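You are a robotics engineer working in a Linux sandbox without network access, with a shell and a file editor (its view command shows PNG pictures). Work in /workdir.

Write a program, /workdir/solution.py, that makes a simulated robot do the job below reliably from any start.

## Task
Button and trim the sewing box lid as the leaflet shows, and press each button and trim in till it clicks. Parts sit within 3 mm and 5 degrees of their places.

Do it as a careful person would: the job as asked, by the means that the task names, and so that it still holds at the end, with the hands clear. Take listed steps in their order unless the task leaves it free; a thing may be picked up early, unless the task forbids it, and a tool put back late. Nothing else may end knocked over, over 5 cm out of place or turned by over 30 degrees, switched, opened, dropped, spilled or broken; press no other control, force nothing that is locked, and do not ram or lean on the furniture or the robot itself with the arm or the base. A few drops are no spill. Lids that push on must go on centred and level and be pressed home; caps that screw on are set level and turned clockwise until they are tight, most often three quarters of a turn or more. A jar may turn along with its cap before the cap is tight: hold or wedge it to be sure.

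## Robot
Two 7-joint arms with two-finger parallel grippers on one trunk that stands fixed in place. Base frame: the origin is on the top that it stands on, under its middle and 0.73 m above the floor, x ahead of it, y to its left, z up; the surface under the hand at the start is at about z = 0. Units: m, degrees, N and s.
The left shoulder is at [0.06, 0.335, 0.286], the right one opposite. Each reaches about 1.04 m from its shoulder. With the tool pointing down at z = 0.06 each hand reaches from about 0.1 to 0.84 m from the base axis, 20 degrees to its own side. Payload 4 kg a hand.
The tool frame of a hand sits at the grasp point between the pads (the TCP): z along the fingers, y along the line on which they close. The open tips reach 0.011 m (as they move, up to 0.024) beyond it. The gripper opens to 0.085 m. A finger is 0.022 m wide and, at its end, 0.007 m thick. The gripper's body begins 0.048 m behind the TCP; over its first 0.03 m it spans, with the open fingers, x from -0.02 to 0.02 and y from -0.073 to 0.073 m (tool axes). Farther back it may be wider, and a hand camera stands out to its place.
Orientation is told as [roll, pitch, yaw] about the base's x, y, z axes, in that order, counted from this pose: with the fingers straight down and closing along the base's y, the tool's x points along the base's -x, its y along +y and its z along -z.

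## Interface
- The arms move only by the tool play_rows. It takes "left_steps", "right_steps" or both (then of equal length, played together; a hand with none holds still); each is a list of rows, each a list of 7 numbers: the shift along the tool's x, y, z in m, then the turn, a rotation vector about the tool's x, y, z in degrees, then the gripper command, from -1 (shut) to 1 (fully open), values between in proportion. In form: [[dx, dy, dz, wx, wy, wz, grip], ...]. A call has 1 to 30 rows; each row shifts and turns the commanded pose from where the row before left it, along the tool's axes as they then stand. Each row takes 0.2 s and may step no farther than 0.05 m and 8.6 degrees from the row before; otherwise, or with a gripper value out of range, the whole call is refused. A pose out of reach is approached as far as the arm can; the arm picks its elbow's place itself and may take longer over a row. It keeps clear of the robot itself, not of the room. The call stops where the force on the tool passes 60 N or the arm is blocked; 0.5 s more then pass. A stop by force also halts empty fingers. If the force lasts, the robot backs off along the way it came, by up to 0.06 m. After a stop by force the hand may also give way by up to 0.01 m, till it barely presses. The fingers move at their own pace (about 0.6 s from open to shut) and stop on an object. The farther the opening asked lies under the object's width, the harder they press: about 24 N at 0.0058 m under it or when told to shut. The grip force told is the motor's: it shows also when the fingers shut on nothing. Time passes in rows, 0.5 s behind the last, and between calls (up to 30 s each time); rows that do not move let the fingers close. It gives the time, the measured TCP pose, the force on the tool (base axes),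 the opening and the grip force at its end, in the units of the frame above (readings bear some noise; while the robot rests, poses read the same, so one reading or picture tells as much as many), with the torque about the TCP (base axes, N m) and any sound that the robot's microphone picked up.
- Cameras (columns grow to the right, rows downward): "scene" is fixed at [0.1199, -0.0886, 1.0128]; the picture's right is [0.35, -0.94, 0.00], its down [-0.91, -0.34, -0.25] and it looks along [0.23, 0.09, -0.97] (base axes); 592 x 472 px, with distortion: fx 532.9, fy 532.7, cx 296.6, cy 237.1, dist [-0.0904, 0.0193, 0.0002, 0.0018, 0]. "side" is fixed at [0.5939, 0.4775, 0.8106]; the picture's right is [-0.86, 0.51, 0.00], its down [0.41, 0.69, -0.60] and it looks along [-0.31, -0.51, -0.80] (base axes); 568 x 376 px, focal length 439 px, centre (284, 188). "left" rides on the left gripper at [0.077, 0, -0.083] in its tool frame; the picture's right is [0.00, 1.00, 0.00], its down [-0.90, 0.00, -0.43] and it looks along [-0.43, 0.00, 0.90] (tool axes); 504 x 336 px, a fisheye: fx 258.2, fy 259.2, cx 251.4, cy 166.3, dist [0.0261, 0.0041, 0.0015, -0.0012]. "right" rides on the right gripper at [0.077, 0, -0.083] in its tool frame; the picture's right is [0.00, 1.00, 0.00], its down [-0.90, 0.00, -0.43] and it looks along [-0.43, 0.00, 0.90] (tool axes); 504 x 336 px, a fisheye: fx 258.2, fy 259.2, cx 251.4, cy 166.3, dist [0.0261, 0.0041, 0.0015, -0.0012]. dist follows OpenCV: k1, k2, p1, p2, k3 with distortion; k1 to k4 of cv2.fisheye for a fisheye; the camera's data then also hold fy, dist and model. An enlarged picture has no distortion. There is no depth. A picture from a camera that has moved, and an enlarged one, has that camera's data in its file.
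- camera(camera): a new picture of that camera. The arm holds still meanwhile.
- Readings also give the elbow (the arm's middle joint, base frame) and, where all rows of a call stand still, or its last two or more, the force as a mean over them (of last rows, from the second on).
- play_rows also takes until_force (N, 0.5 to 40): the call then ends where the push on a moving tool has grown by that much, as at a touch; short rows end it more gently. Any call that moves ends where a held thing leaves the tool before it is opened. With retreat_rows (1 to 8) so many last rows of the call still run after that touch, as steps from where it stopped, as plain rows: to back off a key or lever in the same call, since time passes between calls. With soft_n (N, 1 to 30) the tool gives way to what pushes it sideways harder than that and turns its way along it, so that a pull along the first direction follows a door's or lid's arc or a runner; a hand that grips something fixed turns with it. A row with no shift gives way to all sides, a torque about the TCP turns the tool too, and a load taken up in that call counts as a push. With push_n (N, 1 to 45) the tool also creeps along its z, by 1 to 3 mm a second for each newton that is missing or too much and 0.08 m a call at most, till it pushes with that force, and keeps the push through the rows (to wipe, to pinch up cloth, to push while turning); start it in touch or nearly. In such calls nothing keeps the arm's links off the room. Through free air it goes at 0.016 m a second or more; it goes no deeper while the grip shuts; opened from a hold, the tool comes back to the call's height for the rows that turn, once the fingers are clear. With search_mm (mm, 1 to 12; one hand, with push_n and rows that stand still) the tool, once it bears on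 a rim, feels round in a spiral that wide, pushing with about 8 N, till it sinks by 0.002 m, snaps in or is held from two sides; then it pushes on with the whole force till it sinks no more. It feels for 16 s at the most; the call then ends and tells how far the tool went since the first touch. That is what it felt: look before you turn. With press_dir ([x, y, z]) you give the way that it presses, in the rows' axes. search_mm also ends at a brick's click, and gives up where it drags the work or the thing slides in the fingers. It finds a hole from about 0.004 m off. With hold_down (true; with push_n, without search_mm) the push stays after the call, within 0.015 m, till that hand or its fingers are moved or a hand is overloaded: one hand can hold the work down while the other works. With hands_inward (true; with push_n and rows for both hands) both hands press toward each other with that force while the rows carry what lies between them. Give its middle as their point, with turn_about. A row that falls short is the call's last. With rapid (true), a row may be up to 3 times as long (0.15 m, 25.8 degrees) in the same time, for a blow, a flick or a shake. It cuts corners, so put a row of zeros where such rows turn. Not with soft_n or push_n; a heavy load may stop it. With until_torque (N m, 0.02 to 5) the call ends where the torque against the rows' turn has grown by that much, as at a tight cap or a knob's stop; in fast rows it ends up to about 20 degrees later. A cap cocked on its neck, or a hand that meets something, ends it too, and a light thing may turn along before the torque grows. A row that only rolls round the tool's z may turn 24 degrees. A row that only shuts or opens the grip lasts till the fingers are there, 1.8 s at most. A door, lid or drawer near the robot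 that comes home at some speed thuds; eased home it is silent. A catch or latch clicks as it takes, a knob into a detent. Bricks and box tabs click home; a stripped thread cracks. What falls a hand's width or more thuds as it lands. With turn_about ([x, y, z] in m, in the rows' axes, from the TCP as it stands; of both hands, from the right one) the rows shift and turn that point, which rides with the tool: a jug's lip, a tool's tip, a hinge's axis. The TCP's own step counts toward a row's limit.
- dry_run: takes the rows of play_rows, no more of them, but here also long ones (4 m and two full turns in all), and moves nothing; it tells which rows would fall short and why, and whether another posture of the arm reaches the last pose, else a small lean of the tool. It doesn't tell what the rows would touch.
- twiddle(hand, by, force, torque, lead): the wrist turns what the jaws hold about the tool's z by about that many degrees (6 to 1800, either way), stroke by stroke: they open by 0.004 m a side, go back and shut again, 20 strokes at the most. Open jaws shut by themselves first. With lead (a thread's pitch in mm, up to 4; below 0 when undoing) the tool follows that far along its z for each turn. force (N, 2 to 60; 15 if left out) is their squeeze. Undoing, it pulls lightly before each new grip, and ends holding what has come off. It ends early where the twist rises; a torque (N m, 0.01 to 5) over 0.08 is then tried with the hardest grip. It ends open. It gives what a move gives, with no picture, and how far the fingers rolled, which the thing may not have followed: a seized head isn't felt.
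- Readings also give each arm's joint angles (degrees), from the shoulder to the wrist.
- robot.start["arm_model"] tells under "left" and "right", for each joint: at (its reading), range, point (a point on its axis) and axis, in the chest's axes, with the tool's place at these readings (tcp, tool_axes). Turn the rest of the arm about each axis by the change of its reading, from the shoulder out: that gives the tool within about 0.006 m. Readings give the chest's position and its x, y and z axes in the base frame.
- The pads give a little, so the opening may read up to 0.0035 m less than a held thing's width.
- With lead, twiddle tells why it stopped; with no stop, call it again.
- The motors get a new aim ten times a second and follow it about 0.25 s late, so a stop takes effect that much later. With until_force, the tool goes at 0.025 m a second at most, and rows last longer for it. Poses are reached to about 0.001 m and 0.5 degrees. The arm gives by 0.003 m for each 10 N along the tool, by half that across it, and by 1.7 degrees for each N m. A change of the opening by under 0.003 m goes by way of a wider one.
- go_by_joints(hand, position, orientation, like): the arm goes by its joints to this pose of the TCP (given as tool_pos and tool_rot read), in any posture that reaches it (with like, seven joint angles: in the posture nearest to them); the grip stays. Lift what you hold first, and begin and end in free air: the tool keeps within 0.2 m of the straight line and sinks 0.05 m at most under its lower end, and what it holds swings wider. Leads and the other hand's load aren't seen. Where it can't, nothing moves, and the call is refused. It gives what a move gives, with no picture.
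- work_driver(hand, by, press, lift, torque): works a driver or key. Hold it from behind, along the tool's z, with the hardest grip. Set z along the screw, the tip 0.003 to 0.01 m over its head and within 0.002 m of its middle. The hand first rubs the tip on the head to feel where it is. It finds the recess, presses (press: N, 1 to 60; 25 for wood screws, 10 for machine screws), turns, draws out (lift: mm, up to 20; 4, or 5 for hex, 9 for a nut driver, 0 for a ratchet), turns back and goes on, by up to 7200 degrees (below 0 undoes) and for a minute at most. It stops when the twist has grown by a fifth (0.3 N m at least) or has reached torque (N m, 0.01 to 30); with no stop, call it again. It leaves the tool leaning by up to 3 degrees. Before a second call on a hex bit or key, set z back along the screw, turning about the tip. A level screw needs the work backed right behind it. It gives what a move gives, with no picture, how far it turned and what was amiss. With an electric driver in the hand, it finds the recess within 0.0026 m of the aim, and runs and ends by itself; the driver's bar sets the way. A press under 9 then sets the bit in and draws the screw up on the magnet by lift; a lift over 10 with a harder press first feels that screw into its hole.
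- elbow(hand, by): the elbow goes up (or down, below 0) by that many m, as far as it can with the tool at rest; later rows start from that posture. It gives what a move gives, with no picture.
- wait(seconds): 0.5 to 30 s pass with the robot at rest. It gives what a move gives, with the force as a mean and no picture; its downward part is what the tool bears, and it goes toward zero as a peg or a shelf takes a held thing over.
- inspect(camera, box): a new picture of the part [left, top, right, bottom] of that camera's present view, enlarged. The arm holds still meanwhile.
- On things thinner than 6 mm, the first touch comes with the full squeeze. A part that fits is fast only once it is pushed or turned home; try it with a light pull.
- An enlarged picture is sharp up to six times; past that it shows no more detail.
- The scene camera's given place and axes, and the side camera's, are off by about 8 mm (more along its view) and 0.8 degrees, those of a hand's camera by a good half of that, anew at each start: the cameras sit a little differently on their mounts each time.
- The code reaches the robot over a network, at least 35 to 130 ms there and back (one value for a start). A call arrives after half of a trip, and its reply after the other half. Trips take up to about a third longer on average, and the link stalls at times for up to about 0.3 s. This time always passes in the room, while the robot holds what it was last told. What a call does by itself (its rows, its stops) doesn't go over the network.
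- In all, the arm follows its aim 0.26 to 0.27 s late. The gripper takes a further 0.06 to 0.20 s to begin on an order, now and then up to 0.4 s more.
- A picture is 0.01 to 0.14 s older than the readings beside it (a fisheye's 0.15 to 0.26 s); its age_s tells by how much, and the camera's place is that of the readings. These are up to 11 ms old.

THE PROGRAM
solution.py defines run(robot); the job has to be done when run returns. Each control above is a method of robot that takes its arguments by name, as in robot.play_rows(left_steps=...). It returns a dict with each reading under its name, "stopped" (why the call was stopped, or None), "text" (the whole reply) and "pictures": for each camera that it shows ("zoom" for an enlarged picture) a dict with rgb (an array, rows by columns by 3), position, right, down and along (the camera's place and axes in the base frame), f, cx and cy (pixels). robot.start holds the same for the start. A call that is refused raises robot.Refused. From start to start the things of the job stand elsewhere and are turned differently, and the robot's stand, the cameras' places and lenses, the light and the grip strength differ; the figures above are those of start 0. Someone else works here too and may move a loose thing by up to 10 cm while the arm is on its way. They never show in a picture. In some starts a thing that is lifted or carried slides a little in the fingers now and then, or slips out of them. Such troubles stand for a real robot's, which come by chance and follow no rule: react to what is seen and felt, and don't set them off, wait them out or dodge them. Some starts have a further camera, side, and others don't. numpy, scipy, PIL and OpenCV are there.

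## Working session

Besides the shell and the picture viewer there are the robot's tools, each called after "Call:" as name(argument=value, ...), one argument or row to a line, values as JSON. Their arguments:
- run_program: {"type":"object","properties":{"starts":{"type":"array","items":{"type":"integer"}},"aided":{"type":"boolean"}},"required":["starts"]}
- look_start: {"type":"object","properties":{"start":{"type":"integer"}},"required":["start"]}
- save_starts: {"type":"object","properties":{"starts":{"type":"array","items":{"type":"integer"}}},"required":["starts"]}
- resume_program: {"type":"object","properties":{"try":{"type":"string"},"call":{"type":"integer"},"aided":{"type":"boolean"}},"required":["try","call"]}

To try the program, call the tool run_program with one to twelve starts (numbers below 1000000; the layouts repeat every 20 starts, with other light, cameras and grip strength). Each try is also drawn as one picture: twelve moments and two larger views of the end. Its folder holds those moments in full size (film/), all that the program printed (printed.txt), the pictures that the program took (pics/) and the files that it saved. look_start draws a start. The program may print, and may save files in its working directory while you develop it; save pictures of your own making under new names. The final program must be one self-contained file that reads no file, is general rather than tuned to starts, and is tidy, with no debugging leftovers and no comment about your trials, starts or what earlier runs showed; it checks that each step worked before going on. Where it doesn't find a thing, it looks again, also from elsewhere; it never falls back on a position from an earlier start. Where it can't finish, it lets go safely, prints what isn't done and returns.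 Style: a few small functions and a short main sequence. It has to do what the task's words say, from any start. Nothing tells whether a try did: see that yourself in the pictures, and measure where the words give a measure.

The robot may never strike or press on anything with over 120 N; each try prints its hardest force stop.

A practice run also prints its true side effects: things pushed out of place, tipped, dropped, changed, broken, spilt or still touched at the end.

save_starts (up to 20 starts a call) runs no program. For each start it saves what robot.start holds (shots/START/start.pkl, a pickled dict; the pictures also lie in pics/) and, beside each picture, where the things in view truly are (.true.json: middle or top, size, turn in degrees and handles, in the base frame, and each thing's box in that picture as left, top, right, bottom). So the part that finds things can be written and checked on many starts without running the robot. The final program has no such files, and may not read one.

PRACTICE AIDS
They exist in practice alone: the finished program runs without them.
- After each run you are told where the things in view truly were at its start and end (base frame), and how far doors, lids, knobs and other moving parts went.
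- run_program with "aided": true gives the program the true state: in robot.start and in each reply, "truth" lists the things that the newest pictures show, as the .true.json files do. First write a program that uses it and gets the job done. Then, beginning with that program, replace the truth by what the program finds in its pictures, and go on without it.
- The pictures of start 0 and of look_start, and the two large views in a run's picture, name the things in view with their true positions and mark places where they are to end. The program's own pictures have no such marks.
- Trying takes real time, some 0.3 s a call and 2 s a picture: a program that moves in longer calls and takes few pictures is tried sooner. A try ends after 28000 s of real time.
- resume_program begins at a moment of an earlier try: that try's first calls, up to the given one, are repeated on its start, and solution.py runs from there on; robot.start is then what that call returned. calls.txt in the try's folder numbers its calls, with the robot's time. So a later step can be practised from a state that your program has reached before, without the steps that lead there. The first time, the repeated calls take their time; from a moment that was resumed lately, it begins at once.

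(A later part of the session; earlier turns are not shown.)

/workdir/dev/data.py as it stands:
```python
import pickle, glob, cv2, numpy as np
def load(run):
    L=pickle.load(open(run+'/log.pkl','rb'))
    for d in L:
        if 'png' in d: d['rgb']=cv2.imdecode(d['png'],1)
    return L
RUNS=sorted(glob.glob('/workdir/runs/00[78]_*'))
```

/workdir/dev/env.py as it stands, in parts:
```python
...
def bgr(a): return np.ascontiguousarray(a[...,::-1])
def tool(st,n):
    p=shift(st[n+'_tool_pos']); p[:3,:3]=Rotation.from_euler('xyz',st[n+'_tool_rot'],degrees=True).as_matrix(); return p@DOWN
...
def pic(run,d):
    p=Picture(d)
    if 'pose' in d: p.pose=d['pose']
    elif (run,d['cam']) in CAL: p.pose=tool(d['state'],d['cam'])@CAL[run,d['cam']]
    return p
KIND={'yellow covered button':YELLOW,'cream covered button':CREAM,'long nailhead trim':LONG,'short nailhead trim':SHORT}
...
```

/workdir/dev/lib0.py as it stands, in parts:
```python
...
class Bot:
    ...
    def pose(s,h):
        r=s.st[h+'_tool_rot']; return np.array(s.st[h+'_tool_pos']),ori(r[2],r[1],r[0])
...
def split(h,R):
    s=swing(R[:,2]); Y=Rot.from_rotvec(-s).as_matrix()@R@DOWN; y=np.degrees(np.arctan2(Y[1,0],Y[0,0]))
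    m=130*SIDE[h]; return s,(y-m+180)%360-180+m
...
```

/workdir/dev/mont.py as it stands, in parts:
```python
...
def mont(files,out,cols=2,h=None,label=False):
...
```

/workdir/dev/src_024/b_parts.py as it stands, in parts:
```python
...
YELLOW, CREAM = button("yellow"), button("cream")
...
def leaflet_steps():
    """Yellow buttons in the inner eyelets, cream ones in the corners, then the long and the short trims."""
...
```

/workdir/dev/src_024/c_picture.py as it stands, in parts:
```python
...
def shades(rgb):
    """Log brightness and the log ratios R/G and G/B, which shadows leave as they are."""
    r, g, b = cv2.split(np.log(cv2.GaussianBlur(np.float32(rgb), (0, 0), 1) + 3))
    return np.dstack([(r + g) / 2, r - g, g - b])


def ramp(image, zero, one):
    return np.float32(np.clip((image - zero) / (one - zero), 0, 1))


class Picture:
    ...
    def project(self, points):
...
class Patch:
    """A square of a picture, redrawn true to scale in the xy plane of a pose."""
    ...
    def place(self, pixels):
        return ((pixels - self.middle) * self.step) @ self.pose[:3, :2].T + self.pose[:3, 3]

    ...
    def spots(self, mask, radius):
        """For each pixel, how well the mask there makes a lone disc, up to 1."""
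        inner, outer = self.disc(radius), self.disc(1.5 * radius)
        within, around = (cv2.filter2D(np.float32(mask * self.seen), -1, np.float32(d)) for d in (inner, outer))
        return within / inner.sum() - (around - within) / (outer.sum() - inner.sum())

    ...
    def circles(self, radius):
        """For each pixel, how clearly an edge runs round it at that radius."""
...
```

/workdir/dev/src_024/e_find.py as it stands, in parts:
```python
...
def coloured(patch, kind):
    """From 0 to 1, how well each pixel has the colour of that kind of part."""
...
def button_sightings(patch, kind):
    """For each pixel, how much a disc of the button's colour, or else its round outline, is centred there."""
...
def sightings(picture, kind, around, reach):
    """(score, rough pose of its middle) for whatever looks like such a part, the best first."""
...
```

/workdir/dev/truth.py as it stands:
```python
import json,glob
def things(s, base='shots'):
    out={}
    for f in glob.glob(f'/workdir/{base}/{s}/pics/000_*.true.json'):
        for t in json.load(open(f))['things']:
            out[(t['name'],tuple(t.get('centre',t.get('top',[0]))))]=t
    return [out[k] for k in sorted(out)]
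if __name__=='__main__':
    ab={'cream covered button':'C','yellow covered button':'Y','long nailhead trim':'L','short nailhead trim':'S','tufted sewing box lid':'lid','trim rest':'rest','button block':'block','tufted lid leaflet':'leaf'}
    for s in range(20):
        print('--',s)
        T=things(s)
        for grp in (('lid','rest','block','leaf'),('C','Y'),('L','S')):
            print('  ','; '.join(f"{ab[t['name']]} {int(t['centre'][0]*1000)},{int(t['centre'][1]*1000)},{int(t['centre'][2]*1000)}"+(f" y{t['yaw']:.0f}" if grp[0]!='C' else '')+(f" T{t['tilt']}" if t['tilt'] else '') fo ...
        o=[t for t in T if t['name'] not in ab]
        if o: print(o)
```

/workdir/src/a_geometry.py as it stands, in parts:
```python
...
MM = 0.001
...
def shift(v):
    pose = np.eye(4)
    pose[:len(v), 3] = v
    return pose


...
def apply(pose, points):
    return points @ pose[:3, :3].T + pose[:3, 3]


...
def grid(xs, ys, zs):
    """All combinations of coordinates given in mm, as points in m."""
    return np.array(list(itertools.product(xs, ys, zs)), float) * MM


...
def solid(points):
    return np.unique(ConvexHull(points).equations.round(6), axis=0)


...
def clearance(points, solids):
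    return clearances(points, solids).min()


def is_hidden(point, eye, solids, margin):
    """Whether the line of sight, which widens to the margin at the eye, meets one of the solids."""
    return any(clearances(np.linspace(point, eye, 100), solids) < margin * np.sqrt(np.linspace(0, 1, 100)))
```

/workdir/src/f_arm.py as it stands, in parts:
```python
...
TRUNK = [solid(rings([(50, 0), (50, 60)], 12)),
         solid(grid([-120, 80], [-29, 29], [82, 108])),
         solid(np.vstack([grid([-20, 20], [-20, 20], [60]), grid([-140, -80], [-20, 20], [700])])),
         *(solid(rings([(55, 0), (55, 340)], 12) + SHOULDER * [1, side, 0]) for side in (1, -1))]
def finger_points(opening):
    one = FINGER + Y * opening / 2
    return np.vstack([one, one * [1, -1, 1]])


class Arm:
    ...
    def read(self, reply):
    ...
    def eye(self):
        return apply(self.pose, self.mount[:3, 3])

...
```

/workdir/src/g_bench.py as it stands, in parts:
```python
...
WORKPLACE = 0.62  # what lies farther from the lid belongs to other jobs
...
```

```bash
cd /workdir && grep -n "INJECTED\|survey\|STEP\|pop\|DONE" runs/029_start213/trace.txt | cut -c1-150 | head -70; sed -n 258,272p runs/029_start213/trace.txt | cut -c1-170
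```

```text
5:[53 98s] survey yellow button [[185, 145], [216, -59], [125, 57]]
13:[86 159s] press_home DONE yellow button 1
22:[133 257s] press_home DONE yellow button 2
24:[140 265s] survey yellow button [[216, -59], [384, 257]]
33:[176 336s] press_home DONE yellow button 3
35:[184 350s] survey yellow button [[216, -59]]
38:[252 465s] survey yellow button [[216, -59], [397, -1], [397, -74], [313, -147], [393, -146]]
43:[332 599s] survey yellow button [[216, -59], [397, -74], [312, -146], [396, -1], [394, -146], [310, -8]]
50:[423 749s] survey yellow button [[397, -145], [396, -1], [216, -59], [396, -73], [312, -146]]
61:[536 929s] survey yellow button [[395, 0], [394, -146], [216, -59], [397, -74], [313, -147]]
72:[651 1120s] survey yellow button [[395, 0], [393, -146], [216, -59], [397, -74], [313, -147]]
84:[710 1228s] press_home DONE yellow button 4
86:[718 1242s] survey cream button [[492, -12], [141, 4], [441, 221], [486, -155]]
94:[753 1308s] press_home DONE cream button 5
98:[780 1350s] INJECTED HARD SETBACK cream button [359.6 154.5   0. ]
104:[815 1416s] INJECTED HARD SETBACK cream button [ 529.3 -249.9    0. ]
109:[852 1480s] INJECTED HARD SETBACK cream button [ 524.3 -336.1    0. ]
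114:[879 1513s] survey cream button [[306, 170], [466, -228]]
125:[913 1594s] press_home DONE cream button 6
131:[940 1637s] survey cream button [[468, -226], [538, -295], [323, -352]]
143:[1007 1768s] INJECTED HARD SETBACK cream button [ 526.5 -253.     0. ]
148:[1036 1828s] INJECTED HARD SETBACK cream button [ 519. -158.    0.]
153:[1067 1893s] INJECTED HARD SETBACK cream button [512.1 -79.6   0. ]
164:[1125 2010s] press_home DONE cream button 7
166:[1190 2123s] survey cream button [[536, -293], [245, -218], [536, -180], [536, -217], [261, 96], [-55, 43], [538, 106]]
172:[1279 2274s] survey cream button [[536, -217], [261, 97], [-55, 43], [536, -293], [538, 106], [536, -167], [540, -127], [323, -352], [536, -252], 
185:[1374 2421s] survey cream button [[536, -293], [538, 105], [539, 18], [540, -6], [541, -129], [539, -37], [323, -352], [536, -257], [390, -230], [
199:[1506 2645s] survey cream button [[541, -129], [540, -37], [323, -352], [536, -165], [538, -57], [320, 95], [536, -261], [402, -231], [536, -218],
213:[1642 2866s] survey cream button [[536, -216], [536, -258], [360, -230], [389, -230], [422, -269], [534, -100], [528, 344], [-55, 43], [261, 97], 
216:[1657 2885s] STEP FAILED SETBACK no further cream button could be fitted
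218:[1664 2896s] survey long trim [[382, -329], [382, -248]]
227:[1700 2971s] press_home DONE long trim 9
236:[1735 3036s] press_home DONE long trim 10
238:[1742 3044s] survey short trim [[381, -289], [382, -369]]
242:[1766 3097s] INJECTED HARD SETBACK short trim [ 76.2 -83.8   0. ]
246:[1783 3129s] survey short trim [[385, -369]]
250:[1807 3178s] INJECTED HARD SETBACK short trim [ 519.1 -256.3    0. ]
264:[1879 3328s]     left stop: None | heard pop [ 358.4 -192.3   53.1] F [-0.2, -1.2, 0.6] w 0.0189
267:[1885 3340s] press_home DONE short trim 11
269:[1893 3354s] survey short trim [[92, -86]]
273:[1920 3409s] INJECTED HARD SETBACK short trim [107.  -21.3   0. ]
281:[1959 3494s] INJECTED HARD SETBACK short trim [476.7  78.    0. ]
283:[1970 3513s] survey short trim [[484, 65]]
294:[2026 3628s] press_home DONE short trim 12
[1854 3273s] pick right w 10.6 lean in hand 90 at [-50.4   5.   23.6] [ 495.9 -313.9   99.8] lean 0 yaw 87
[1864 3292s] follow match 0.13 moved(tool) [ 0.  -0.4  1.6] by 2.8 [340.   -1.7 215.9] tilt 42.5 err [ 0.  -0.7 -0.1] true tilt 37
[1870 3309s] hand_over left w 14.6 at [-0.2  0.  26.1]
[1873 3316s] sees_hole True
[1878 3326s]     left stop: in row 18 (left hand): force as wa | heard snap [ 356.8 -192.7   52.4] F [-2.5, -0.8, 2.1] w 0.0142
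[1878 3326s] push_in True off [-0.8 -0.5  0.3] 11
[1879 3328s]     left stop: None | heard pop [ 358.4 -192.3   53.1] F [-0.2, -1.2, 0.6] w 0.0189
[1880 3330s] insert [-118.    0.] [ 357.6 -192.7   79.2] lean 0 yaw -178
[1883 3336s]     left stop: in row 20 (left hand): force as wa | heard snap [ 358.2 -191.7   60.1] F [-0.2, 0.7, -0.4] w 0.0
[1885 3340s] press_home DONE short trim 11
[1889 3350s] measure_lid [355.1 -74.3] 90.84
[1893 3354s] survey short trim [[92, -86]]
[1904 3375s] fit_part short trim n3 match 0.11 [ 88.  -82.8   8.4] tilt 90.1 err [-0.   0.2  1.4] true tilt 90
[1909 3387s] follow match 0.04 moved(tool) [-5.3  1.  11.7] by 2.8 [ 86.3 -77.7  -3.3] tilt 92.8 err [ -1.7   5.3 -10.3] true tilt 90
[1915 3402s] pick left w 10.6 lean in hand 90 at [-41.7   5.   22.8] [  98.4 -122.8  100.8] lean 0 yaw 97
```

```bash
cd /workdir && sed -n '5,8p;14,16p;24,26p;35,46p;72,84p' runs/029_start213/trace.txt | cut -c1-150; grep -n "fit_part yellow" runs/029_start213/trace.txt | cut -c1-150 | head -20; cat runs/024_start113/printed.txt | head
```

```text
[53 98s] survey yellow button [[185, 145], [216, -59], [125, 57]]
[64 115s] fit_part yellow button n3 match 0.46 [184.8 147.4  13.6] tilt 1.6 err [-0.2  0.4 -0.4] true tilt 0
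[69 124s] follow match 0.50 moved(tool) [-1.  -0.  -2.1] by 19.7 [185.8 147.3  15.7] tilt 19.7 err [0.8 0.3 1.7] true tilt 0
[73 134s] pick right w 21.7 lean in hand 0 at [-0.3  0.  24.5] [183.4 146.6 105.8] lean 0 yaw 0
[98 191s] examine SETBACK there is no yellow button at that place
[110 212s] fit_part yellow button n3 match 0.44 [123.9  58.5  13.7] tilt 1.9 err [-0.1 -0.5 -0.3] true tilt 0
[115 221s] follow match 0.47 moved(tool) [-1.9  0.3 -2. ] by 23.9 [126.2  59.1  15.4] tilt 23.9 err [2.2 0.1 1.4] true tilt 0
[140 265s] survey yellow button [[216, -59], [384, 257]]
[143 272s] examine SETBACK there is no yellow button at that place
[154 285s] fit_part yellow button n3 match 0.53 [386.3 261.2  12.6] tilt 16.6 err [ 0.3  0.2 -0.4] true tilt 17
[184 350s] survey yellow button [[216, -59]]
[187 357s] examine SETBACK there is no yellow button at that place
[191 367s] measure_lid [355.4 -74.4] 90.77
[252 465s] survey yellow button [[216, -59], [397, -1], [397, -74], [313, -147], [393, -146]]
[256 474s] examine SETBACK there is no yellow button at that place
[268 493s] fit_part yellow button n3 match -0.06 [392.4  -4.7  16.2] tilt 20.0 err [ 38.4  34.3 -11.8] true tilt 0
[268 493s] examine SETBACK what lies there is no loose yellow button
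[271 500s] measure_lid [355.  -74.5] 90.78
[332 599s] survey yellow button [[216, -59], [397, -74], [312, -146], [396, -1], [394, -146], [310, -8]]
[336 608s] examine SETBACK there is no yellow button at that place
[348 629s] fit_part yellow button n3 match -0.04 [393.3 -77.4  19.5] tilt 17.2 err [38.3 31.6 -8.5] true tilt 0
[348 629s] examine SETBACK what lies there is no loose yellow button
[651 1120s] survey yellow button [[395, 0], [393, -146], [216, -59], [397, -74], [313, -147]]
[663 1137s] fit_part yellow button n3 match -0.09 [396.5 -11.2  24.1] tilt 22.6 err [42.5 27.8 -3.9] true tilt 0
[663 1137s] examine SETBACK what lies there is no loose yellow button
[675 1158s] fit_part yellow button n3 match -0.05 [ 393.7 -143.8   16.7] tilt 19.2 err [ 38.7 -34.8 -11.3] true tilt 0
[675 1158s] examine SETBACK what lies there is no loose yellow button
[687 1180s] fit_part yellow button n3 match 0.43 [214.7 -58.6  13.3] tilt 2.5 err [-0.3  0.4 -0.7] true tilt 0
[692 1192s] follow match 0.42 moved(tool) [-0.1  0.  -2.4] by 18.3 [215.2 -58.7  15.7] tilt 18.3 err [0.2 0.3 1.7] true tilt 0
[696 1203s] pick left w 21.5 lean in hand 0 at [ 0.1 -0.  24.7] [215.3 -59.2 105.1] lean 0 yaw -30
[699 1206s] sees_hole True
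[702 1214s] push_in True off [0.5 0.1 8.4] 3
[704 1217s] insert [  0. -42.] [398.5 -73.   86.2] lean 0 yaw -29
[708 1225s]     left stop: in row 20 (left hand): force as wa | heard snap [397.3 -73.4  64.9] F [-0.3, -0.5, 0.5] w 0.0
[710 1228s] press_home DONE yellow button 4
6:[64 115s] fit_part yellow button n3 match 0.46 [184.8 147.4  13.6] tilt 1.6 err [-0.2  0.4 -0.4] true tilt 0
15:[110 212s] fit_part yellow button n3 match 0.44 [123.9  58.5  13.7] tilt 1.9 err [-0.1 -0.5 -0.3] true tilt 0
26:[154 285s] fit_part yellow button n3 match 0.53 [386.3 261.2  12.6] tilt 16.6 err [ 0.3  0.2 -0.4] true tilt 17
40:[268 493s] fit_part yellow button n3 match -0.06 [392.4  -4.7  16.2] tilt 20.0 err [ 38.4  34.3 -11.8] true tilt 0
45:[348 629s] fit_part yellow button n3 match -0.04 [393.3 -77.4  19.5] tilt 17.2 err [38.3 31.6 -8.5] true tilt 0
47:[359 646s] fit_part yellow button n3 match -0.05 [ 315.3 -151.4   23.2] tilt 23.1 err [-39.7 -42.4  -4.8] true tilt 0
51:[434 762s] fit_part yellow button n3 match -0.08 [ 392.5 -149.3   18.1] tilt 42.3 err [ 37.5 -40.3  -9.9] true tilt 0
53:[445 778s] fit_part yellow button n3 match -0.04 [397.7  -3.5  14.3] tilt 25.7 err [ 43.7  35.5 -13.7] true tilt 0
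56:[461 810s] fit_part yellow button n3 match -0.05 [392.5 -79.6  17.1] tilt 41.1 err [ 37.5  29.4 -10.9] true tilt 0
58:[472 825s] fit_part yellow button n3 match -0.05 [ 313.7 -151.8   23.4] tilt 23.5 err [-41.3 -42.8  -4.6] true tilt 0
62:[548 947s] fit_part yellow button n3 match -0.09 [390.8  -9.   15.1] tilt 40.1 err [ 36.8  30.  -12.9] true tilt 0
64:[560 967s] fit_part yellow button n3 match -0.08 [ 392.9 -149.2   17.6] tilt 41.1 err [ 37.9 -40.2 -10.4] true tilt 0
67:[576 1000s] fit_part yellow button n3 match -0.04 [395.9 -80.8  23.5] tilt 24.6 err [40.9 28.2 -4.5] true tilt 0
69:[587 1016s] fit_part yellow button n3 match -0.07 [ 311.1 -151.3    9.8] tilt 38.8 err [-43.9 -42.3 -18.2] true tilt 0
73:[663 1137s] fit_part yellow button n3 match -0.09 [396.5 -11.2  24.1] tilt 22.6 err [42.5 27.8 -3.9] true tilt 0
75:[675 1158s] fit_part yellow button n3 match -0.05 [ 393.7 -143.8   16.7] tilt 19.2 err [ 38.7 -34.8 -11.3] true tilt 0
77:[687 1180s] fit_part yellow button n3 match 0.43 [214.7 -58.6  13.3] tilt 2.5 err [-0.3  0.4 -0.7] true tilt 0
Looking again: there is no short trim at that place.
All buttons and trims are pressed home.
```

```bash
cd /workdir && cat > dev/t213.py <<'EOF'
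exec(open('/workdir/dev/env.py').read())
L=[d for d in load('/workdir/runs/029_start213') if d['call'] in (98,143,187,256,336,678)]
P=np.array([.216,-.059,.02]); I=[]
for d in L:
    p=pic('',d); st=d['state']; n=d['cam']
    S=sightings(p,YELLOW,P,.12)
    scr=[solid(apply(tool(st,a),finger_points(st[a+'_gripper_width']))) for a in('left','right')]
    print(d['call'],n,st[n+'_gripper_width'],p.eye,[(round(float(s),2),(q[:2,3]*1000).round().tolist(),is_hidden(q[:3,3],p.eye,scr,8*MM),is_hidden(q[:3,3],p.eye,TRUNK,8*MM)) for s,q in S[:2]])
    I.append(bgr(p.rgb))
mont(I,'/workdir/dev/a.png',3,330)
EOF
python3 dev/t213.py
```

```text
98 left 0.0852 [ 0.22 -0.06  0.33] [(0.31, [314.0, -7.0], True, False)]
143 left 0.0852 [ 0.22 -0.06  0.33] [(0.56, [315.0, -75.0], False, False), (0.31, [315.0, -7.0], True, False)]
187 left 0.0 [ 0.22 -0.06  0.33] [(0.6, [315.0, -75.0], False, False)]
256 left 0.0 [ 0.22 -0.06  0.33] [(0.59, [315.0, -75.0], False, False)]
336 left 0.0 [ 0.22 -0.06  0.33] [(0.46, [315.0, -75.0], False, False)]
```

View /workdir/dev/a.png

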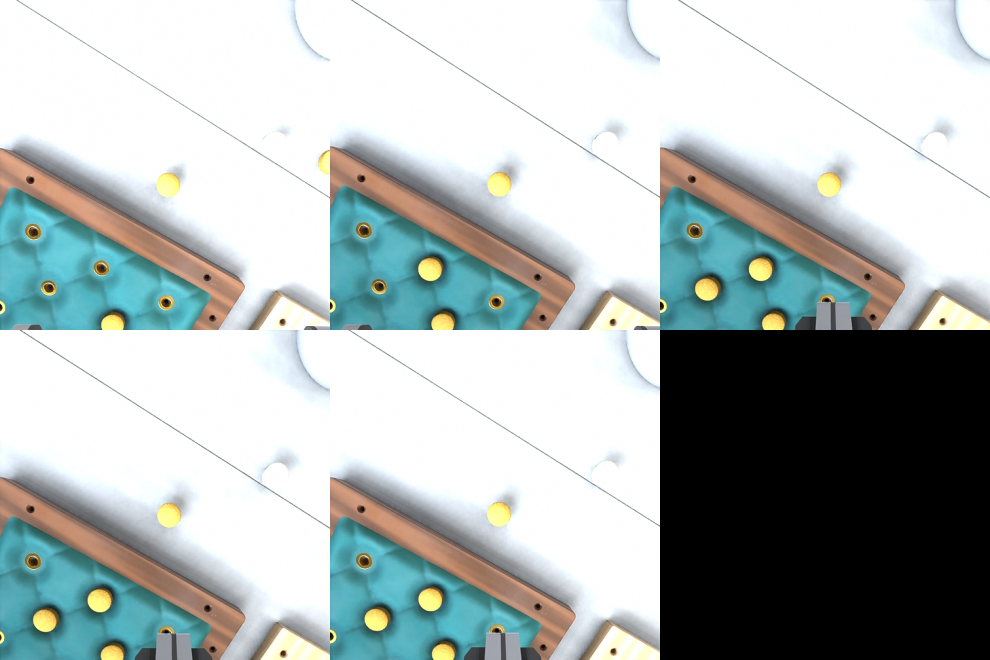

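```bash
cd /workdir; cat > dev/t213.py <<'EOF'
exec(open('/workdir/dev/env.py').read())
L=[d for d in load('/workdir/runs/029_start213') if d['call'] in (98,143,187,256,336,679,680,677)]
P=np.array([.215,-.059,.02]); I=[]
for d in L:
    p=pic('',d); pa=Patch(p,shift(P),.04,1*MM); m=pa.middle
    px=p.project(P).round().astype(int)
    print(d['call'],d['cam'],p.cast,p.rgb[px[1]-3:px[1]+4,px[0]-3:px[0]+4].mean((0,1)),pa.red[m,m-9:m+10:3],pa.yellow[m,m-9:m+10:3],button_sightings(pa,YELLOW)[0].max())
EOF
python3 dev/t213.py; ls dev/*.pkl; grep -l "sb.pkl" dev/*.py
```

```text
98 left [ 0. -0. -0.] [254.41 254.37 168.27] [ 0.14  0.01 -0.    0.    0.    0.    0.  ] [0.66 0.62 0.49 0.41 0.36 0.31 0.29] 0.1283857847509529
143 left [ 0. -0. -0.] [254.49 254.61 149.35] [ 0.19  0.06  0.   -0.   -0.    0.   -0.  ] [0.67 0.68 0.6  0.52 0.46 0.42 0.4 ] 0.21078308377604185
187 left [ 0. -0. -0.] [254.57 254.51 148.55] [0.19 0.05 0.   0.   0.   0.   0.  ] [0.69 0.68 0.6  0.53 0.47 0.43 0.41] 0.24114924166960583
256 left [ 0. -0. -0.] [254.76 254.63 147.63] [0.2  0.07 0.   0.   0.   0.   0.  ] [0.68 0.68 0.61 0.54 0.49 0.45 0.42] 0.24141332474492425
336 left [ 0. -0. -0.] [254.47 254.63 155.69] [ 0.17  0.03  0.   -0.    0.    0.   -0.  ] [0.67 0.66 0.56 0.48 0.43 0.37 0.36] 0.17737523340353373
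679 left [ 0. -0. -0.] [254.67 254.39 142.33] [0.21 0.1  0.02 0.01 0.   0.   0.01] [0.68 0.69 0.63 0.57 0.51 0.46 0.44] 0.33647920820845395
dev/cal.pkl
dev/obs.pkl
dev/sb.pkl
dev/sb_trim.pkl
dev/wide.pkl
dev/wide_f.pkl
dev/sb_cut.py
dev/sb_make.py
```

```bash
cd /workdir && cat dev/sb_make.py; cat > dev/sat.py <<'EOF'
import glob,cv2,numpy as np,json
out=[]
for r in sorted(glob.glob('/workdir/runs/0*_start*')):
    F=sorted(glob.glob(r+'/pics/*_zoom.png'))
    if len(F)<60: continue
    s=np.array([(cv2.imread(f,cv2.IMREAD_REDUCED_COLOR_4).min(-1)>248).mean() for f in F[14:70:2]])
    out.append((round(s.max(),2),round(np.median(s),2),r.split('/')[-1]))
out.sort(reverse=True); print(len(out)); print([(float(a),float(b),c) for a,b,c in out[:24]])
EOF
time python3 dev/sat.py
```

```text
# collects overview pictures with truth -> dev/sb.pkl
exec(open('/workdir/dev/env.py').read())
import collections
out=[]; C=collections.Counter()
for f in sorted(glob.glob('/workdir/runs/0[1-9]*/log.pkl')):
    run=f.split('/')[-2]
    if run[:3] in('016','017','018','020','021'): continue
    try: L=pickle.load(open(f,'rb'))
    except Exception: continue
    for d in L:
        if not d.get('truth') or 'pose' not in d or d.get('lid') is None or 'dist' in d: continue
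        s=d['stack']
        tag='scene' if 'scene_views' in s and 'survey' in s else 'hand' if 'hand_views' in s else 'spot' if ('spot' in s or 'examine' in s) and d['f']<700 and d['pose'][2,3]>.3 and 'look_down' in s else None
        if tag: out.append(dict({k:d.get(k) for k in('png','position','right','down','along','f','cx','cy','pose','truth','lid','done','obstacles','call','cam','state')},run=run,tag=tag)); C[run[:3],tag]+=1
pickle.dump(out,open('/workdir/dev/sb.pkl','wb')); print(dict(C))
75
[(0.21, 0.0, '019_start81'), (0.15, 0.0, '029_start215'), (0.15, 0.0, '010_start0'), (0.14, 0.0, '019_start83'), (0.13, 0.0, '024_start118'), (0.13, 0.0, '014_start43'), (0.12, 0.0, '029_start213'), (0.11, 0.0, '015_start71'), (0.1, 0.01, '019_start87'), (0.1, 0.0, '014_start49'), (0.08, 0.0, '024_start119'), (0.08, 0.0, '022_start22'), (0.07, 0.0, '023_start105'), (0.06, 0.0, '029_start206'), (0.06, 0.0, '022_start26'), (0.06, 0.0, '015_start76'), (0.06, 0.0, '015_start72'), (0.06, 0.0, '014_start59'), (0.06, 0.0, '014_start52'), (0.06, 0.0, '014_start48'), (0.06, 0.0, '010_start4'), (0.06, 0.0, '010_start18'), (0.06, 0.0, '009_start18'), (0.05, 0.0, '024_start110')]
real	0m22.825s
user	0m16.114s
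sys	0m0.575s
```

```bash
cd /workdir && python3 dev/sb_make.py | cut -c1-600; cat dev/sb_cut.py | head -30; cat dev/data.py | head -20
```

```text
exec(open('/workdir/dev/env.py').read())
import random, copy
L=pickle.load(open('/workdir/dev/sb.pkl','rb')); random.seed(1); random.shuffle(L)
seats=sum(leaflet_steps(),[]); POS=[]; NEG=[]; seen={}
def small(pa):
    return dict(pose=pa.pose,step=pa.step,middle=pa.middle,eye=pa.eye,seen=pa.seen,f=np.float16([pa.light,pa.red,pa.yellow]))
for i,d in enumerate(L):
    T=[t for t in d['truth'] if 'nailhead' in t['name']]
    loose=[t for t in T if not any(s.kind is KIND[t['name']] and norm(apply(d['lid'],s.pose[:3,3])-t['centre'])<.006 for s in seats)]
    p=None
    def get():
        d2=dict(d,rgb=cv2.imdecode(d['png'],1)); q=Picture(d2); q.pose=d['pose']; return q
    for t in loose:
        key=(d['run'],d['tag'],d['cam'],tuple(np.round(t['centre'],2)))
        if key in seen: continue
        p=p or get(); k=KIND[t['name']]; yaw=t['yaw']+90*(t['size'][1]>t['size'][0]); c=np.array(t['centre'])
        q=p.project(c+np.outer([-1,1],heading(yaw))*(k.size[0]/2+.02))
        if not ((q>0)&(q<p.rgb.shape[1::-1])).all(): continue
        if d['tag']!='scene' and norm((c-p.eye)[:2])>(.05 if d['tag']=='spot' else .13): continue
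        seen[key]=1; c=c+[0,0,.005]; c=p.eye+(c-p.eye)*(.02-p.eye[2])/(c-p.eye)[2]
        POS.append(dict(small(Patch(p,shift(c),k.size[0]/2+.045,1.5*MM)),kind=k.name,yaw=yaw,tilt=t['tilt'],run=d['run'],call=d['call'],tag=d['tag']))
    if len(NEG)<90 and i%7==0:
        p=p or get(); c=np.array([.36,-.1,.02]) if d['tag']=='scene' else np.array([*p.eye[:2],.02])
        NEG.append(dict(small(Patch(p,shift(c),.36 if d['tag']=='scene' else .22,1.5*MM)),T=T,run=d['run'],call=d['call'],tag=d['tag'],lid=d['lid'],obstacles=d['obstacles']))
for n in (979,959,913):
  for c,yaw in (([.356,-.384,.02],-2),([.362,-.405,.02],0)):
    POS.append(dict(small(Patch(upic('024_start118',n),shift(c),.119,1.5*MM)),kind=SHORT.name,yaw=yaw,tilt=0,run='024_start118',call=n,tag='spot'))
pickle.dump((POS,NEG),open('/workdir/dev/sb_trim.pkl','wb')); print(len(POS),len(NEG))
import pickle, glob, cv2, numpy as np
def load(run):
    L=pickle.load(open(run+'/log.pkl','rb'))
    for d in L:
        if 'png' in d: d['rgb']=cv2.imdecode(d['png'],1)
    return L
RUNS=sorted(glob.glob('/workdir/runs/00[78]_*'))
```

```bash
cd /workdir && ls -la dev/sb.pkl runs/029_start213/log.pkl; free -m; df -h /workdir | tail -1; cat dev/rec.py | head -50
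```

```text
-rw-r--r-- 1 agent agent 1556016282 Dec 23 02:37 dev/sb.pkl
-rw-r--r-- 1 agent agent  196845325 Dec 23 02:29 runs/029_start213/log.pkl
               total        used        free      shared  buff/cache   available
Mem:            3984         272        3793          13          85        3712
Swap:              0           0           0
/dev/vda        252G   15G   67G  18% /


# ---- development recorder
import pickle, time, sys, traceback
np.set_printoptions(suppress=True,precision=1,linewidth=200)
LOG=[]; TRACE=open('trace.txt','w',buffering=1); R=None; BENCH=None
NAMES={YELLOW:'yellow covered button',CREAM:'cream covered button',LONG:'long nailhead trim',SHORT:'short nailhead trim'}
def say(*a): print(f'[{R.n} {R.last.get("time_s",0):.0f}s]',*a,file=TRACE)
class Rec:
    def __init__(s,r): s._r=r; s.start=r.start; s.Refused=r.Refused; s.truth=r.start.get('truth'); s.last=r.start; s.n=0
    def __getattr__(s,name):
        def f(**k):
            s.n+=1
            try: out=getattr(s._r,name)(**k)
            except s.Refused as e:
                say('   REFUSED',name,str(e)[:40],np.array(k.get('position',0))*1000,np.array(k.get('orientation',0)),k.get('hand')); raise
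            if 'left_tool_pos' in out: s.last=out
            if out.get('truth'): s.truth=out['truth']
            h='left' if 'left_steps' in k or k.get('hand')=='left' else 'right'
            if out.get('stopped') or out.get('heard'): say('   ',h,'stop:',str(out.get('stopped')).replace('the force on the tool changed by as much','force').replace('stopped ','')[:34],'| heard',out.get('heard'),np.array(out[h+'_tool_pos'])*1000,'F',out[h+'_ft_force'],'w',out[h+'_gripper_width'])
            if name=='dry_run' and 'every row is in reach' not in out['text']: say('   dry:',out['text'][:200])
            if 'search_mm' in k: say('   search:',out['stopped'])
            for key,p in (out.get('pictures') or {}).items():
                fr=sys._getframe(1); stack=[]
                while fr and len(stack)<14: stack.append(fr.f_code.co_name); fr=fr.f_back
                d=dict(p); d['png']=cv2.imencode('.png',d.pop('rgb'))[1]
                d.update(cam=k['camera'],tag='',call=s.n,stack=stack,truth=out.get('truth'),state={a:b for a,b in s.last.items() if a not in('pictures','truth','text','arm_model')})
                if BENCH:
                    cam=BENCH.scene if k['camera']=='scene' else BENCH.arms[k['camera']=='right'].camera
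                    d['pose']=cam.view.pose.copy(); d['held']=[(a.name,a.kind.name,a.hold.copy()) for a in BENCH.arms if a.kind]; d['lid']=BENCH.lid; d['done']=[q.done for q in BENCH.seats]; d['obstacles']=list(BENCH.obstacles)
                LOG.append(d)
            return out
        return f
def against(kind,pose):
    c=apply(pose,Z*(.5 if kind.is_button else -.5)*MM); s=f'{c*1000} tilt {angle(pose[:3,2],-Z):.1f}'
    T=[t for t in R.truth or [] if t['name']==NAMES[kind]]
    if T:
        t=min(T,key=lambda t:norm(c-t['centre'])); s+=f' err {(c-t["centre"])*1000} true tilt {t["tilt"]}'
    return s
def short(p): return f'{p[:3,3]*1000} lean {angle(p[:3,2],-Z):.0f} yaw {yaw_of(-p[:,0]):.0f}'
def trace(owner,name,show):
    g=owner[name] if isinstance(owner,dict) else getattr(owner,name)
    def w(*a,**k):
        try: r=g(*a,**k)
        except Setback as e:
            say(name,'SETBACK',e); raise
        try: s=show(r,*a)
        except Exception as e: s='trace Error '+repr(e)
        if str(s): say(name,s)
        return r
```

```bash
cd /workdir && rm dev/sb.pkl; cat > dev/bb_make.py <<'EOF'
# button sighting benchmark -> dev/bb.pkl
exec(open('/workdir/dev/env.py').read())
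import random; random.seed(2)
seats=sum(leaflet_steps(),[]); POS=[]; NEG=[]
def cut(p,c,reach):
    pa=Patch(p,shift(c),reach,1*MM); rgb=cv2.remap(p.rgb,np.float32(p.project(pa.points)),None,cv2.INTER_LINEAR,None,cv2.BORDER_REPLICATE)
    return dict(pose=pa.pose,middle=pa.middle,eye=pa.eye,seen=pa.seen,rgb=rgb,cast=p.cast)
for f in sorted(glob.glob('/workdir/runs/0[1-9]*/log.pkl')):
    run=f.split('/')[-2]
    if run[:3] in('016','017','018','020','021','025','026','027','028'): continue
    try: L=pickle.load(open(f,'rb'))
    except Exception: continue
    seen={}; negs=0; casts={}
    L=[d for d in L if d.get('truth') and 'pose' in d and d.get('lid') is not None and 'dist' not in d]
    for d in L[:60:2]: casts.setdefault(d['cam'],[]).append(Picture(dict(d,rgb=cv2.imdecode(d['png'],1))).cast)
    random.shuffle(L)
    for d in L:
        s=d['stack']
        tag='scene' if 'scene_views' in s and 'survey' in s else 'hand' if 'hand_views' in s else 'spot' if ('spot' in s or 'examine' in s) and d['f']<700 and d['pose'][2,3]>.3 and 'look_down' in s else None
        if not tag: continue
        T=[t for t in d['truth'] if 'covered' in t['name']]
        loose=[t for t in T if not any(norm(apply(d['lid'],s.pose[:3,3])-t['centre'])<.006 for s in seats) and t['centre'][2]>0]
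        p=None
        def get():
            q=Picture(dict(d,rgb=cv2.imdecode(d['png'],1))); q.pose=d['pose']; u=np.median(casts.get(d['cam'],[q.cast]),0); q.cast=np.clip(q.cast,u-.05,u+.05); return q
        for t in loose:
            key=(tag,d['cam'],tuple(np.round(t['centre'],2))); c=np.array(t['centre'])
            if key in seen or tag!='scene' and norm((c-d['pose'][:3,3])[:2])>(.05 if tag=='spot' else .17): continue
            p=p or get(); q=p.project(c+grid([-18,18],[-18,18],[0]))
            if not ((q>0)&(q<p.rgb.shape[1::-1])).all(): continue
            st=d['state']; scr=(d.get('obstacles') or TRUNK)+[solid(apply(tool(st,a),finger_points(st[a+'_gripper_width']))) for a in('left','right')]
            if is_hidden(c+.005*Z,p.eye,scr,8*MM): continue
            seen[key]=1; c=c+[0,0,.008*np.cos(np.radians(t['tilt']))]; c=p.eye+(c-p.eye)*(.02-p.eye[2])/(c-p.eye)[2]
            POS.append(dict(cut(p,c,.05),kind=KIND[t['name']].name,tilt=t['tilt'],run=run,call=d['call'],tag=tag))
        if negs<3 and (run,tag) not in seen:
            p=p or get(); seen[run,tag]=1; negs+=1
            c=p.eye+p.pose[:3,2]*(.02-p.eye[2])/p.pose[2,2]; mid=p.eye+(lambda v:v*(.02-p.eye[2])/v[2])(p.pose[:3,:3]@np.r_[(np.array(p.rgb.shape[1::-1])/2-p.centre)/p.focal,1])
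            st=d['state']; scr=(d.get('obstacles') or TRUNK)+[solid(apply(tool(st,a),finger_points(st[a+'_gripper_width']))) for a in('left','right')]
            NEG.append(dict(cut(p,mid,{'scene':.32,'hand':.19,'spot':.13}[tag]),T=T,run=run,call=d['call'],tag=tag,lid=d['lid'],screens=scr))
    del L
pickle.dump((POS,NEG),open('/workdir/dev/bb.pkl','wb')); print(len(POS),len(NEG))
EOF
time python3 dev/bb_make.py; ls -la dev/bb.pkl
cat > dev/bb.py <<'EOF'
exec(open('/workdir/dev/env.py').read())
POS,NEG=pickle.load(open('/workdir/dev/bb.pkl','rb'))
SEATS=sum(leaflet_steps(),[])
def unpack(d,gain=1):
    pa=Patch.__new__(Patch); pa.pose,pa.step,pa.middle,pa.eye,pa.seen=d['pose'],MM,d['middle'],d['eye'],d['seen']
    pa.rgb=np.clip(np.float32(d['rgb'])*gain,0,254.5)
    pa.light,pa.red,pa.yellow=cv2.split(np.float32(shades(pa.rgb)-d['cast'])); pa.points=pa.place(np.dstack(np.meshgrid(*[np.arange(2*pa.middle+1)]*2))); return pa
def pos(fn,kind,gain=1):
    out={}
    for i,d in enumerate(POS):
        if d['kind']==kind.name: out[i]=fn(unpack(d,gain),kind)[0][36:65,36:65].max()
    return out
def neg(fn,kind,gain=1):
    out=[]
    for i,d in enumerate(NEG):
        pa=unpack(d,gain); s=fn(pa,kind)[0]
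        known=[np.array(t['centre'])+[0,0,.006] for t in d['T']]+[apply(d['lid'],q.pose[:3,3]) for q in SEATS[:8]]
        known=np.array([pa.eye+(c-pa.eye)*(.02-pa.eye[2])/(c-pa.eye)[2] for c in known])
        while s.max()>.3:
            b=np.unravel_index(s.argmax(),s.shape); c=pa.points[b]; r=norm(c-d['lid'][:3,3])
            if norm(known-c,axis=1).min()>.02 and r<WORKPLACE and not is_hidden(c,pa.eye,d['screens'],8*MM): out.append((s[b]-.4*max(r-.35,0),i,b))
            s[max(b[0]-16,0):b[0]+17,max(b[1]-16,0):b[1]+17]=0
    return sorted(out,reverse=True)
def report(name,fn,kind,gain=1,negs=True):
    p=pos(fn,kind,gain); s=f'{name} {kind.name[:3]} g{gain}'
    for tag in('spot','hand','scene'):
        v=np.array([x for i,x in p.items() if POS[i]['tag']==tag]); s+=f' | {tag} n{len(v)} <.3:{(v<.3).sum()} <.5:{(v<.5).sum()} med {np.median(v):.2f}'
    n=neg(fn,kind,gain) if negs else []
    print(s,'| neg',[sum(x[0]>t for x in n) for t in(.3,.4,.5,.6)] if negs else ''); return p,n
def show(items,fn,kind,gain=1,cols=12):
    I=[]
    for d,b,txt in items:
        pa=unpack(d,gain); a=np.uint8(pa.rgb[...,::-1]); m=cv2.cvtColor(np.uint8(coloured(pa,kind).clip(0,1)*255),cv2.COLOR_GRAY2BGR)
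        im=np.vstack([cv2.resize(cv2.getRectSubPix(np.ascontiguousarray(x),(60,60),(float(b[1]),float(b[0]))),(100,100)) for x in(a,m)])
        I.append(cv2.putText(im,txt,(1,196),0,.38,(0,0,255)))
    I+=[I[0]*0]*(-len(I)%cols)
    cv2.imwrite('/workdir/dev/a.png',np.vstack([np.hstack(I[i:i+cols]) for i in range(0,len(I),cols)]))
def worst(p,k=24,tags=('spot','hand')): return [(POS[i],(50,50),f"{i} {POS[i]['tag'][:2]} {p[i]:.2f}") for i in sorted((i for i in p if POS[i]['tag'] in tags),key=p.get)[:k]]
def tops(n,k=24): return [(NEG[i],b,f"{NEG[i]['tag'][:2]} {s:.2f}") for s,i,b in n[:k]]
EOF
cat > dev/t.py <<'EOF'
exec(open('/workdir/dev/bb.py').read())
for k in(YELLOW,CREAM):
    for g in(1,1.3,1.6): report('old',button_sightings,k,g,g<1.5)
EOF
time python3 dev/t.py 2>&1 | sed 's/np.int64//g'
```

```text
1031 114
-rw-r--r-- 1 agent agent 152674516 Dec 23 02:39 dev/bb.pkl
old yel g1 | spot n272 <.3:1 <.5:2 med 0.97 | hand n7 <.3:1 <.5:1 med 0.59 | scene n234 <.3:0 <.5:0 med 0.99 | neg [(10), (2), (0), (0)]
old yel g1.3 | spot n272 <.3:4 <.5:13 med 0.93 | hand n7 <.3:1 <.5:2 med 0.58 | scene n234 <.3:10 <.5:27 med 0.91 | neg [(10), (2), (0), (0)]
old yel g1.6 | spot n272 <.3:29 <.5:70 med 0.72 | hand n7 <.3:1 <.5:4 med 0.36 | scene n234 <.3:40 <.5:77 med 0.74 | neg 
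old cre g1 | spot n227 <.3:0 <.5:1 med 0.91 | hand n58 <.3:1 <.5:2 med 0.91 | scene n233 <.3:0 <.5:1 med 0.89 | neg [(1292), (374), (43), (1)]
old cre g1.3 | spot n227 <.3:7 <.5:18 med 0.86 | hand n58 <.3:4 <.5:5 med 0.89 | scene n233 <.3:14 <.5:26 med 0.85 | neg [(1423), (395), (49), (1)]
old cre g1.6 | spot n227 <.3:30 <.5:67 med 0.68 | hand n58 <.3:8 <.5:12 med 0.75 | scene n233 <.3:47 <.5:72 med 0.73 | neg 
real	0m43.477s
user	0m39.944s
sys	0m2.531s

real	0m46.028s
user	0m44.422s
sys	0m1.147s
```

```bash
cd /workdir && cat > dev/t.py <<'EOF'
exec(open('/workdir/dev/bb.py').read())
old=coloured
def y1(patch,kind): return ramp(patch.yellow - patch.red, 0.2, 0.35) * ramp(patch.red, -0.12, -0.02)
def y2(patch,kind): return ramp(patch.yellow - patch.red, 0.2, 0.35) * np.maximum(ramp(patch.red, 0, 0.1),ramp(patch.light,5.3,5.45))
for n,f in(('y1',y1),('y2',y2)):
    coloured=f
    for g in(1,1.3,1.6): report(n,button_sightings,YELLOW,g)
coloured=old
def c1(patch,kind):
    s,z=button_sightings(patch,kind); return np.maximum(s,patch.spots(coloured(patch,kind),10.5*MM)),z
p,n=report('c1',c1,CREAM)
p2=pos(c1,CREAM,1.3)
show(worst(p,12)+tops(n,24),c1,CREAM)
EOF
time python3 dev/t.py 2>&1 | sed 's/np.int64//g'
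```

```text
y1 yel g1 | spot n272 <.3:0 <.5:0 med 0.97 | hand n7 <.3:0 <.5:0 med 0.61 | scene n234 <.3:0 <.5:0 med 1.00 | neg [(11), (2), (0), (0)]
y1 yel g1.3 | spot n272 <.3:0 <.5:1 med 0.97 | hand n7 <.3:0 <.5:2 med 0.60 | scene n234 <.3:0 <.5:1 med 0.96 | neg [(13), (2), (0), (0)]
y1 yel g1.6 | spot n272 <.3:4 <.5:11 med 0.94 | hand n7 <.3:1 <.5:2 med 0.58 | scene n234 <.3:0 <.5:6 med 0.92 | neg [(93), (15), (3), (0)]
y2 yel g1 | spot n272 <.3:0 <.5:0 med 0.97 | hand n7 <.3:0 <.5:0 med 0.61 | scene n234 <.3:0 <.5:0 med 1.00 | neg [(10), (2), (0), (0)]
y2 yel g1.3 | spot n272 <.3:0 <.5:1 med 0.97 | hand n7 <.3:0 <.5:2 med 0.60 | scene n234 <.3:0 <.5:1 med 0.97 | neg [(13), (2), (0), (0)]
y2 yel g1.6 | spot n272 <.3:4 <.5:10 med 0.94 | hand n7 <.3:1 <.5:2 med 0.58 | scene n234 <.3:0 <.5:6 med 0.92 | neg [(111), (16), (4), (0)]
c1 cre g1 | spot n227 <.3:0 <.5:0 med 0.91 | hand n58 <.3:1 <.5:1 med 0.91 | scene n233 <.3:0 <.5:0 med 0.89 | neg [(1977), (899), (179), (14)]
real	0m59.667s
user	0m57.872s
sys	0m1.818s
```

View /workdir/dev/a.png

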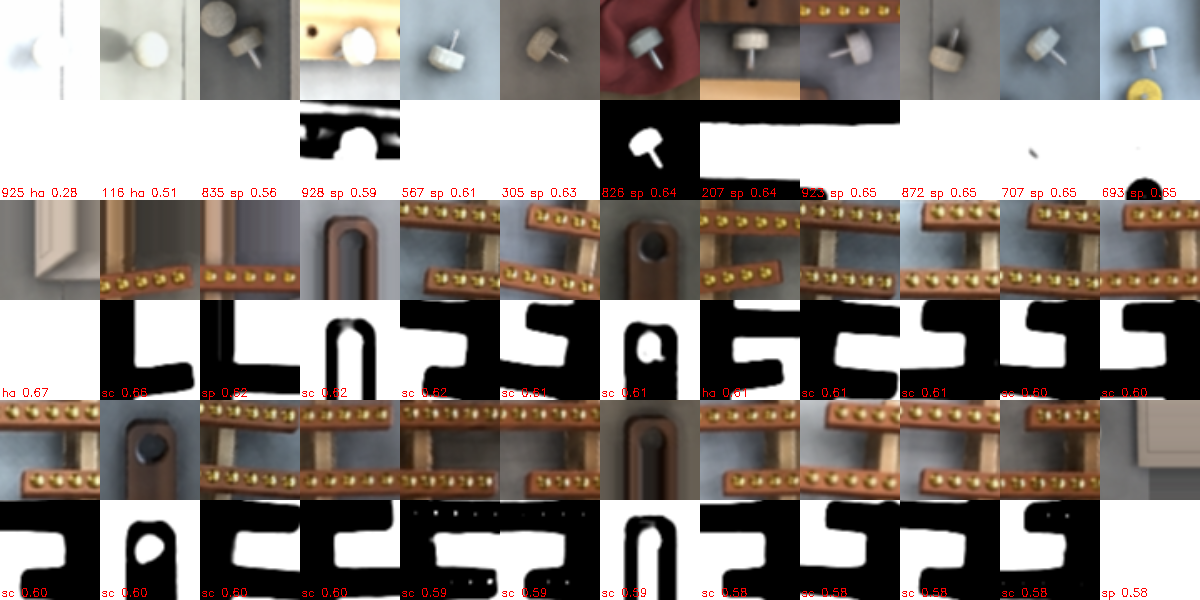

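```bash
cd /workdir && cat > dev/t213.py <<'EOF'
exec(open('/workdir/dev/env.py').read())
L=[d for d in load('/workdir/runs/029_start213') if 1125<=d['call']<=1190]
P=np.array([.663,-.422,.012]); I=[]
for d in L:
    p=pic('',d); px=p.project(P)
    if (px>10).all() and (px<np.array(p.rgb.shape[1::-1])-10).all():
        pa=Patch(p,shift(P),.05,1*MM)
        print(d['call'],d['cam'],p.eye,button_sightings(pa,CREAM)[0][36:65,36:65].max(),is_hidden(P+.008*Z,p.eye,d['obstacles'],8*MM))
        I.append(cv2.circle(bgr(p.rgb),tuple(int(v) for v in px),25,(0,0,255)))
mont(I,'/workdir/dev/a.png',4,300)
EOF
python3 dev/t213.py
```

```text
1131 scene [0.02 0.05 1.07] 0.40447819248582845 False
1132 scene [0.02 0.05 1.07] 0.3829724456155645 False
1172 right [ 0.55 -0.2   0.44] 0.7780457820709782 False
1181 right [ 0.55 -0.4   0.44] 0.42452972671986455 False
1190 right [ 0.55 -0.6   0.44] 0.21550058426619617 False
```

View /workdir/dev/a.png

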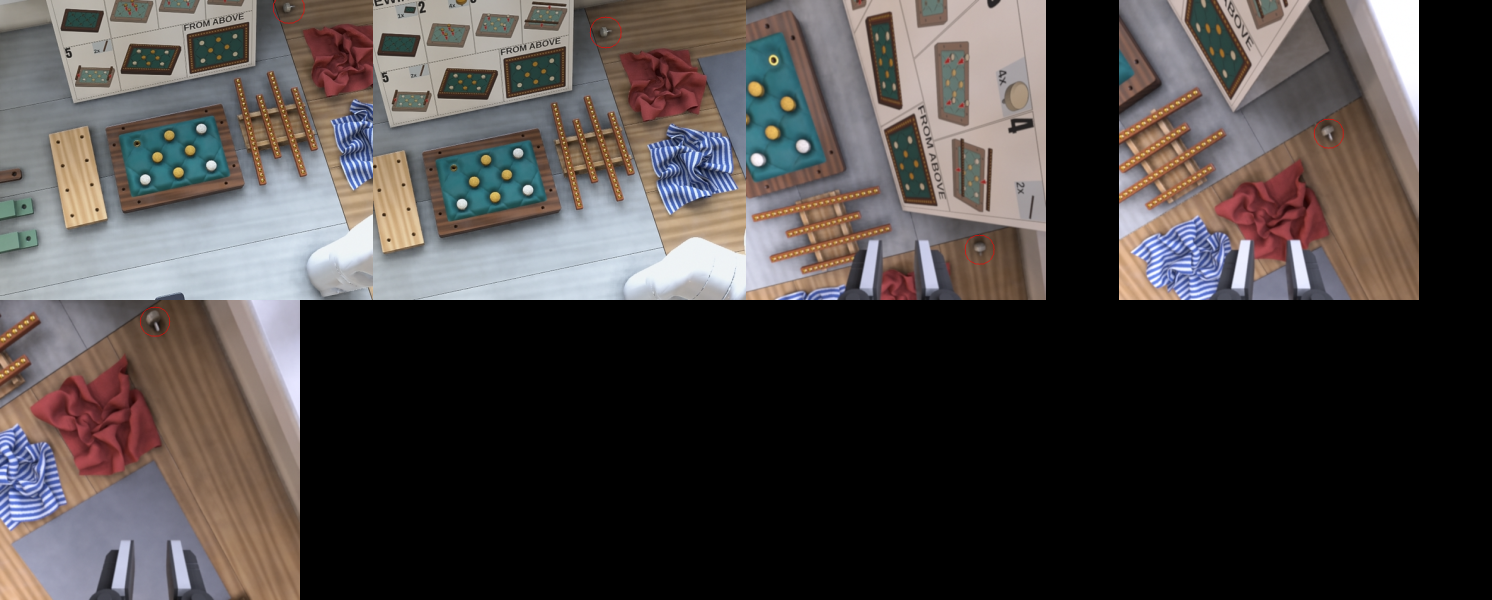

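```bash
cd /workdir && cat > dev/t.py <<'EOF'
exec(open('/workdir/dev/bb.py').read())
def mk(a,b):
  def c2(patch,kind):
    mask = coloured(patch, kind)
    outlines = 1.5 * patch.circles(10.7 * MM) * ndimage.uniform_filter(mask, round(14 * MM / patch.step))
    tone, blur = patch.light + 2 * (patch.red + patch.yellow), 15 * MM / patch.step
    share=ndimage.gaussian_filter(mask, blur)
    table = ndimage.gaussian_filter(tone * mask, blur) / (share + 1e-6)
    mask = mask * np.maximum(ramp(tone - table, 0.03, 0.2),ramp(share,a,b))
    return np.maximum(patch.spots(mask, 10.5 * MM), outlines), np.zeros(mask.shape)
  return c2
L=[d for d in load('/workdir/runs/029_start213') if d['call'] in (1131,1132,1181,1190)]
for nm,f in (('old',button_sightings),('.36',mk(.36,.28)),('.45',mk(.45,.33))):
    p,n=report(nm,f,CREAM)
    print([round(float(f(Patch(pic('',d),shift([.663,-.422,.012]),.07,MM),CREAM)[0][56:85,56:85].max()),2) for d in L])
    def cl(x):
        d=NEG[x[1]]; c=d['pose'][:3,3]+np.array([x[2][1]-d['middle'],x[2][0]-d['middle'],0])*MM; return clearance(c[None],d['screens'][:-2])
    print(' clearance of false >.45:',np.histogram([cl(x)*1000 for x in n if x[0]>.45],[-99,3,6,9,12,15,20,999])[0])
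EOF
time python3 dev/t.py 2>&1 | sed 's/np.int64//g'
```

```text
old cre g1 | spot n227 <.3:0 <.5:1 med 0.91 | hand n58 <.3:1 <.5:2 med 0.91 | scene n233 <.3:0 <.5:1 med 0.89 | neg [(1292), (374), (43), (1)]
[0.4, 0.38, 0.42, 0.22]
 clearance of false >.45: [23 32 12  7  0  1 17]
.36 cre g1 | spot n227 <.3:0 <.5:0 med 0.91 | hand n58 <.3:1 <.5:1 med 0.91 | scene n233 <.3:0 <.5:0 med 0.89 | neg [(1344), (376), (44), (1)]
[0.67, 0.7, 0.57, 0.24]
 clearance of false >.45: [23 32 12  7  0  1 19]
.45 cre g1 | spot n227 <.3:0 <.5:0 med 0.91 | hand n58 <.3:1 <.5:1 med 0.91 | scene n233 <.3:0 <.5:0 med 0.89 | neg [(1398), (408), (44), (1)]
[0.74, 0.76, 0.68, 0.24]
 clearance of false >.45: [23 32 12  7  0  1 27]
real	0m42.676s
user	0m41.849s
sys	0m0.833s
```

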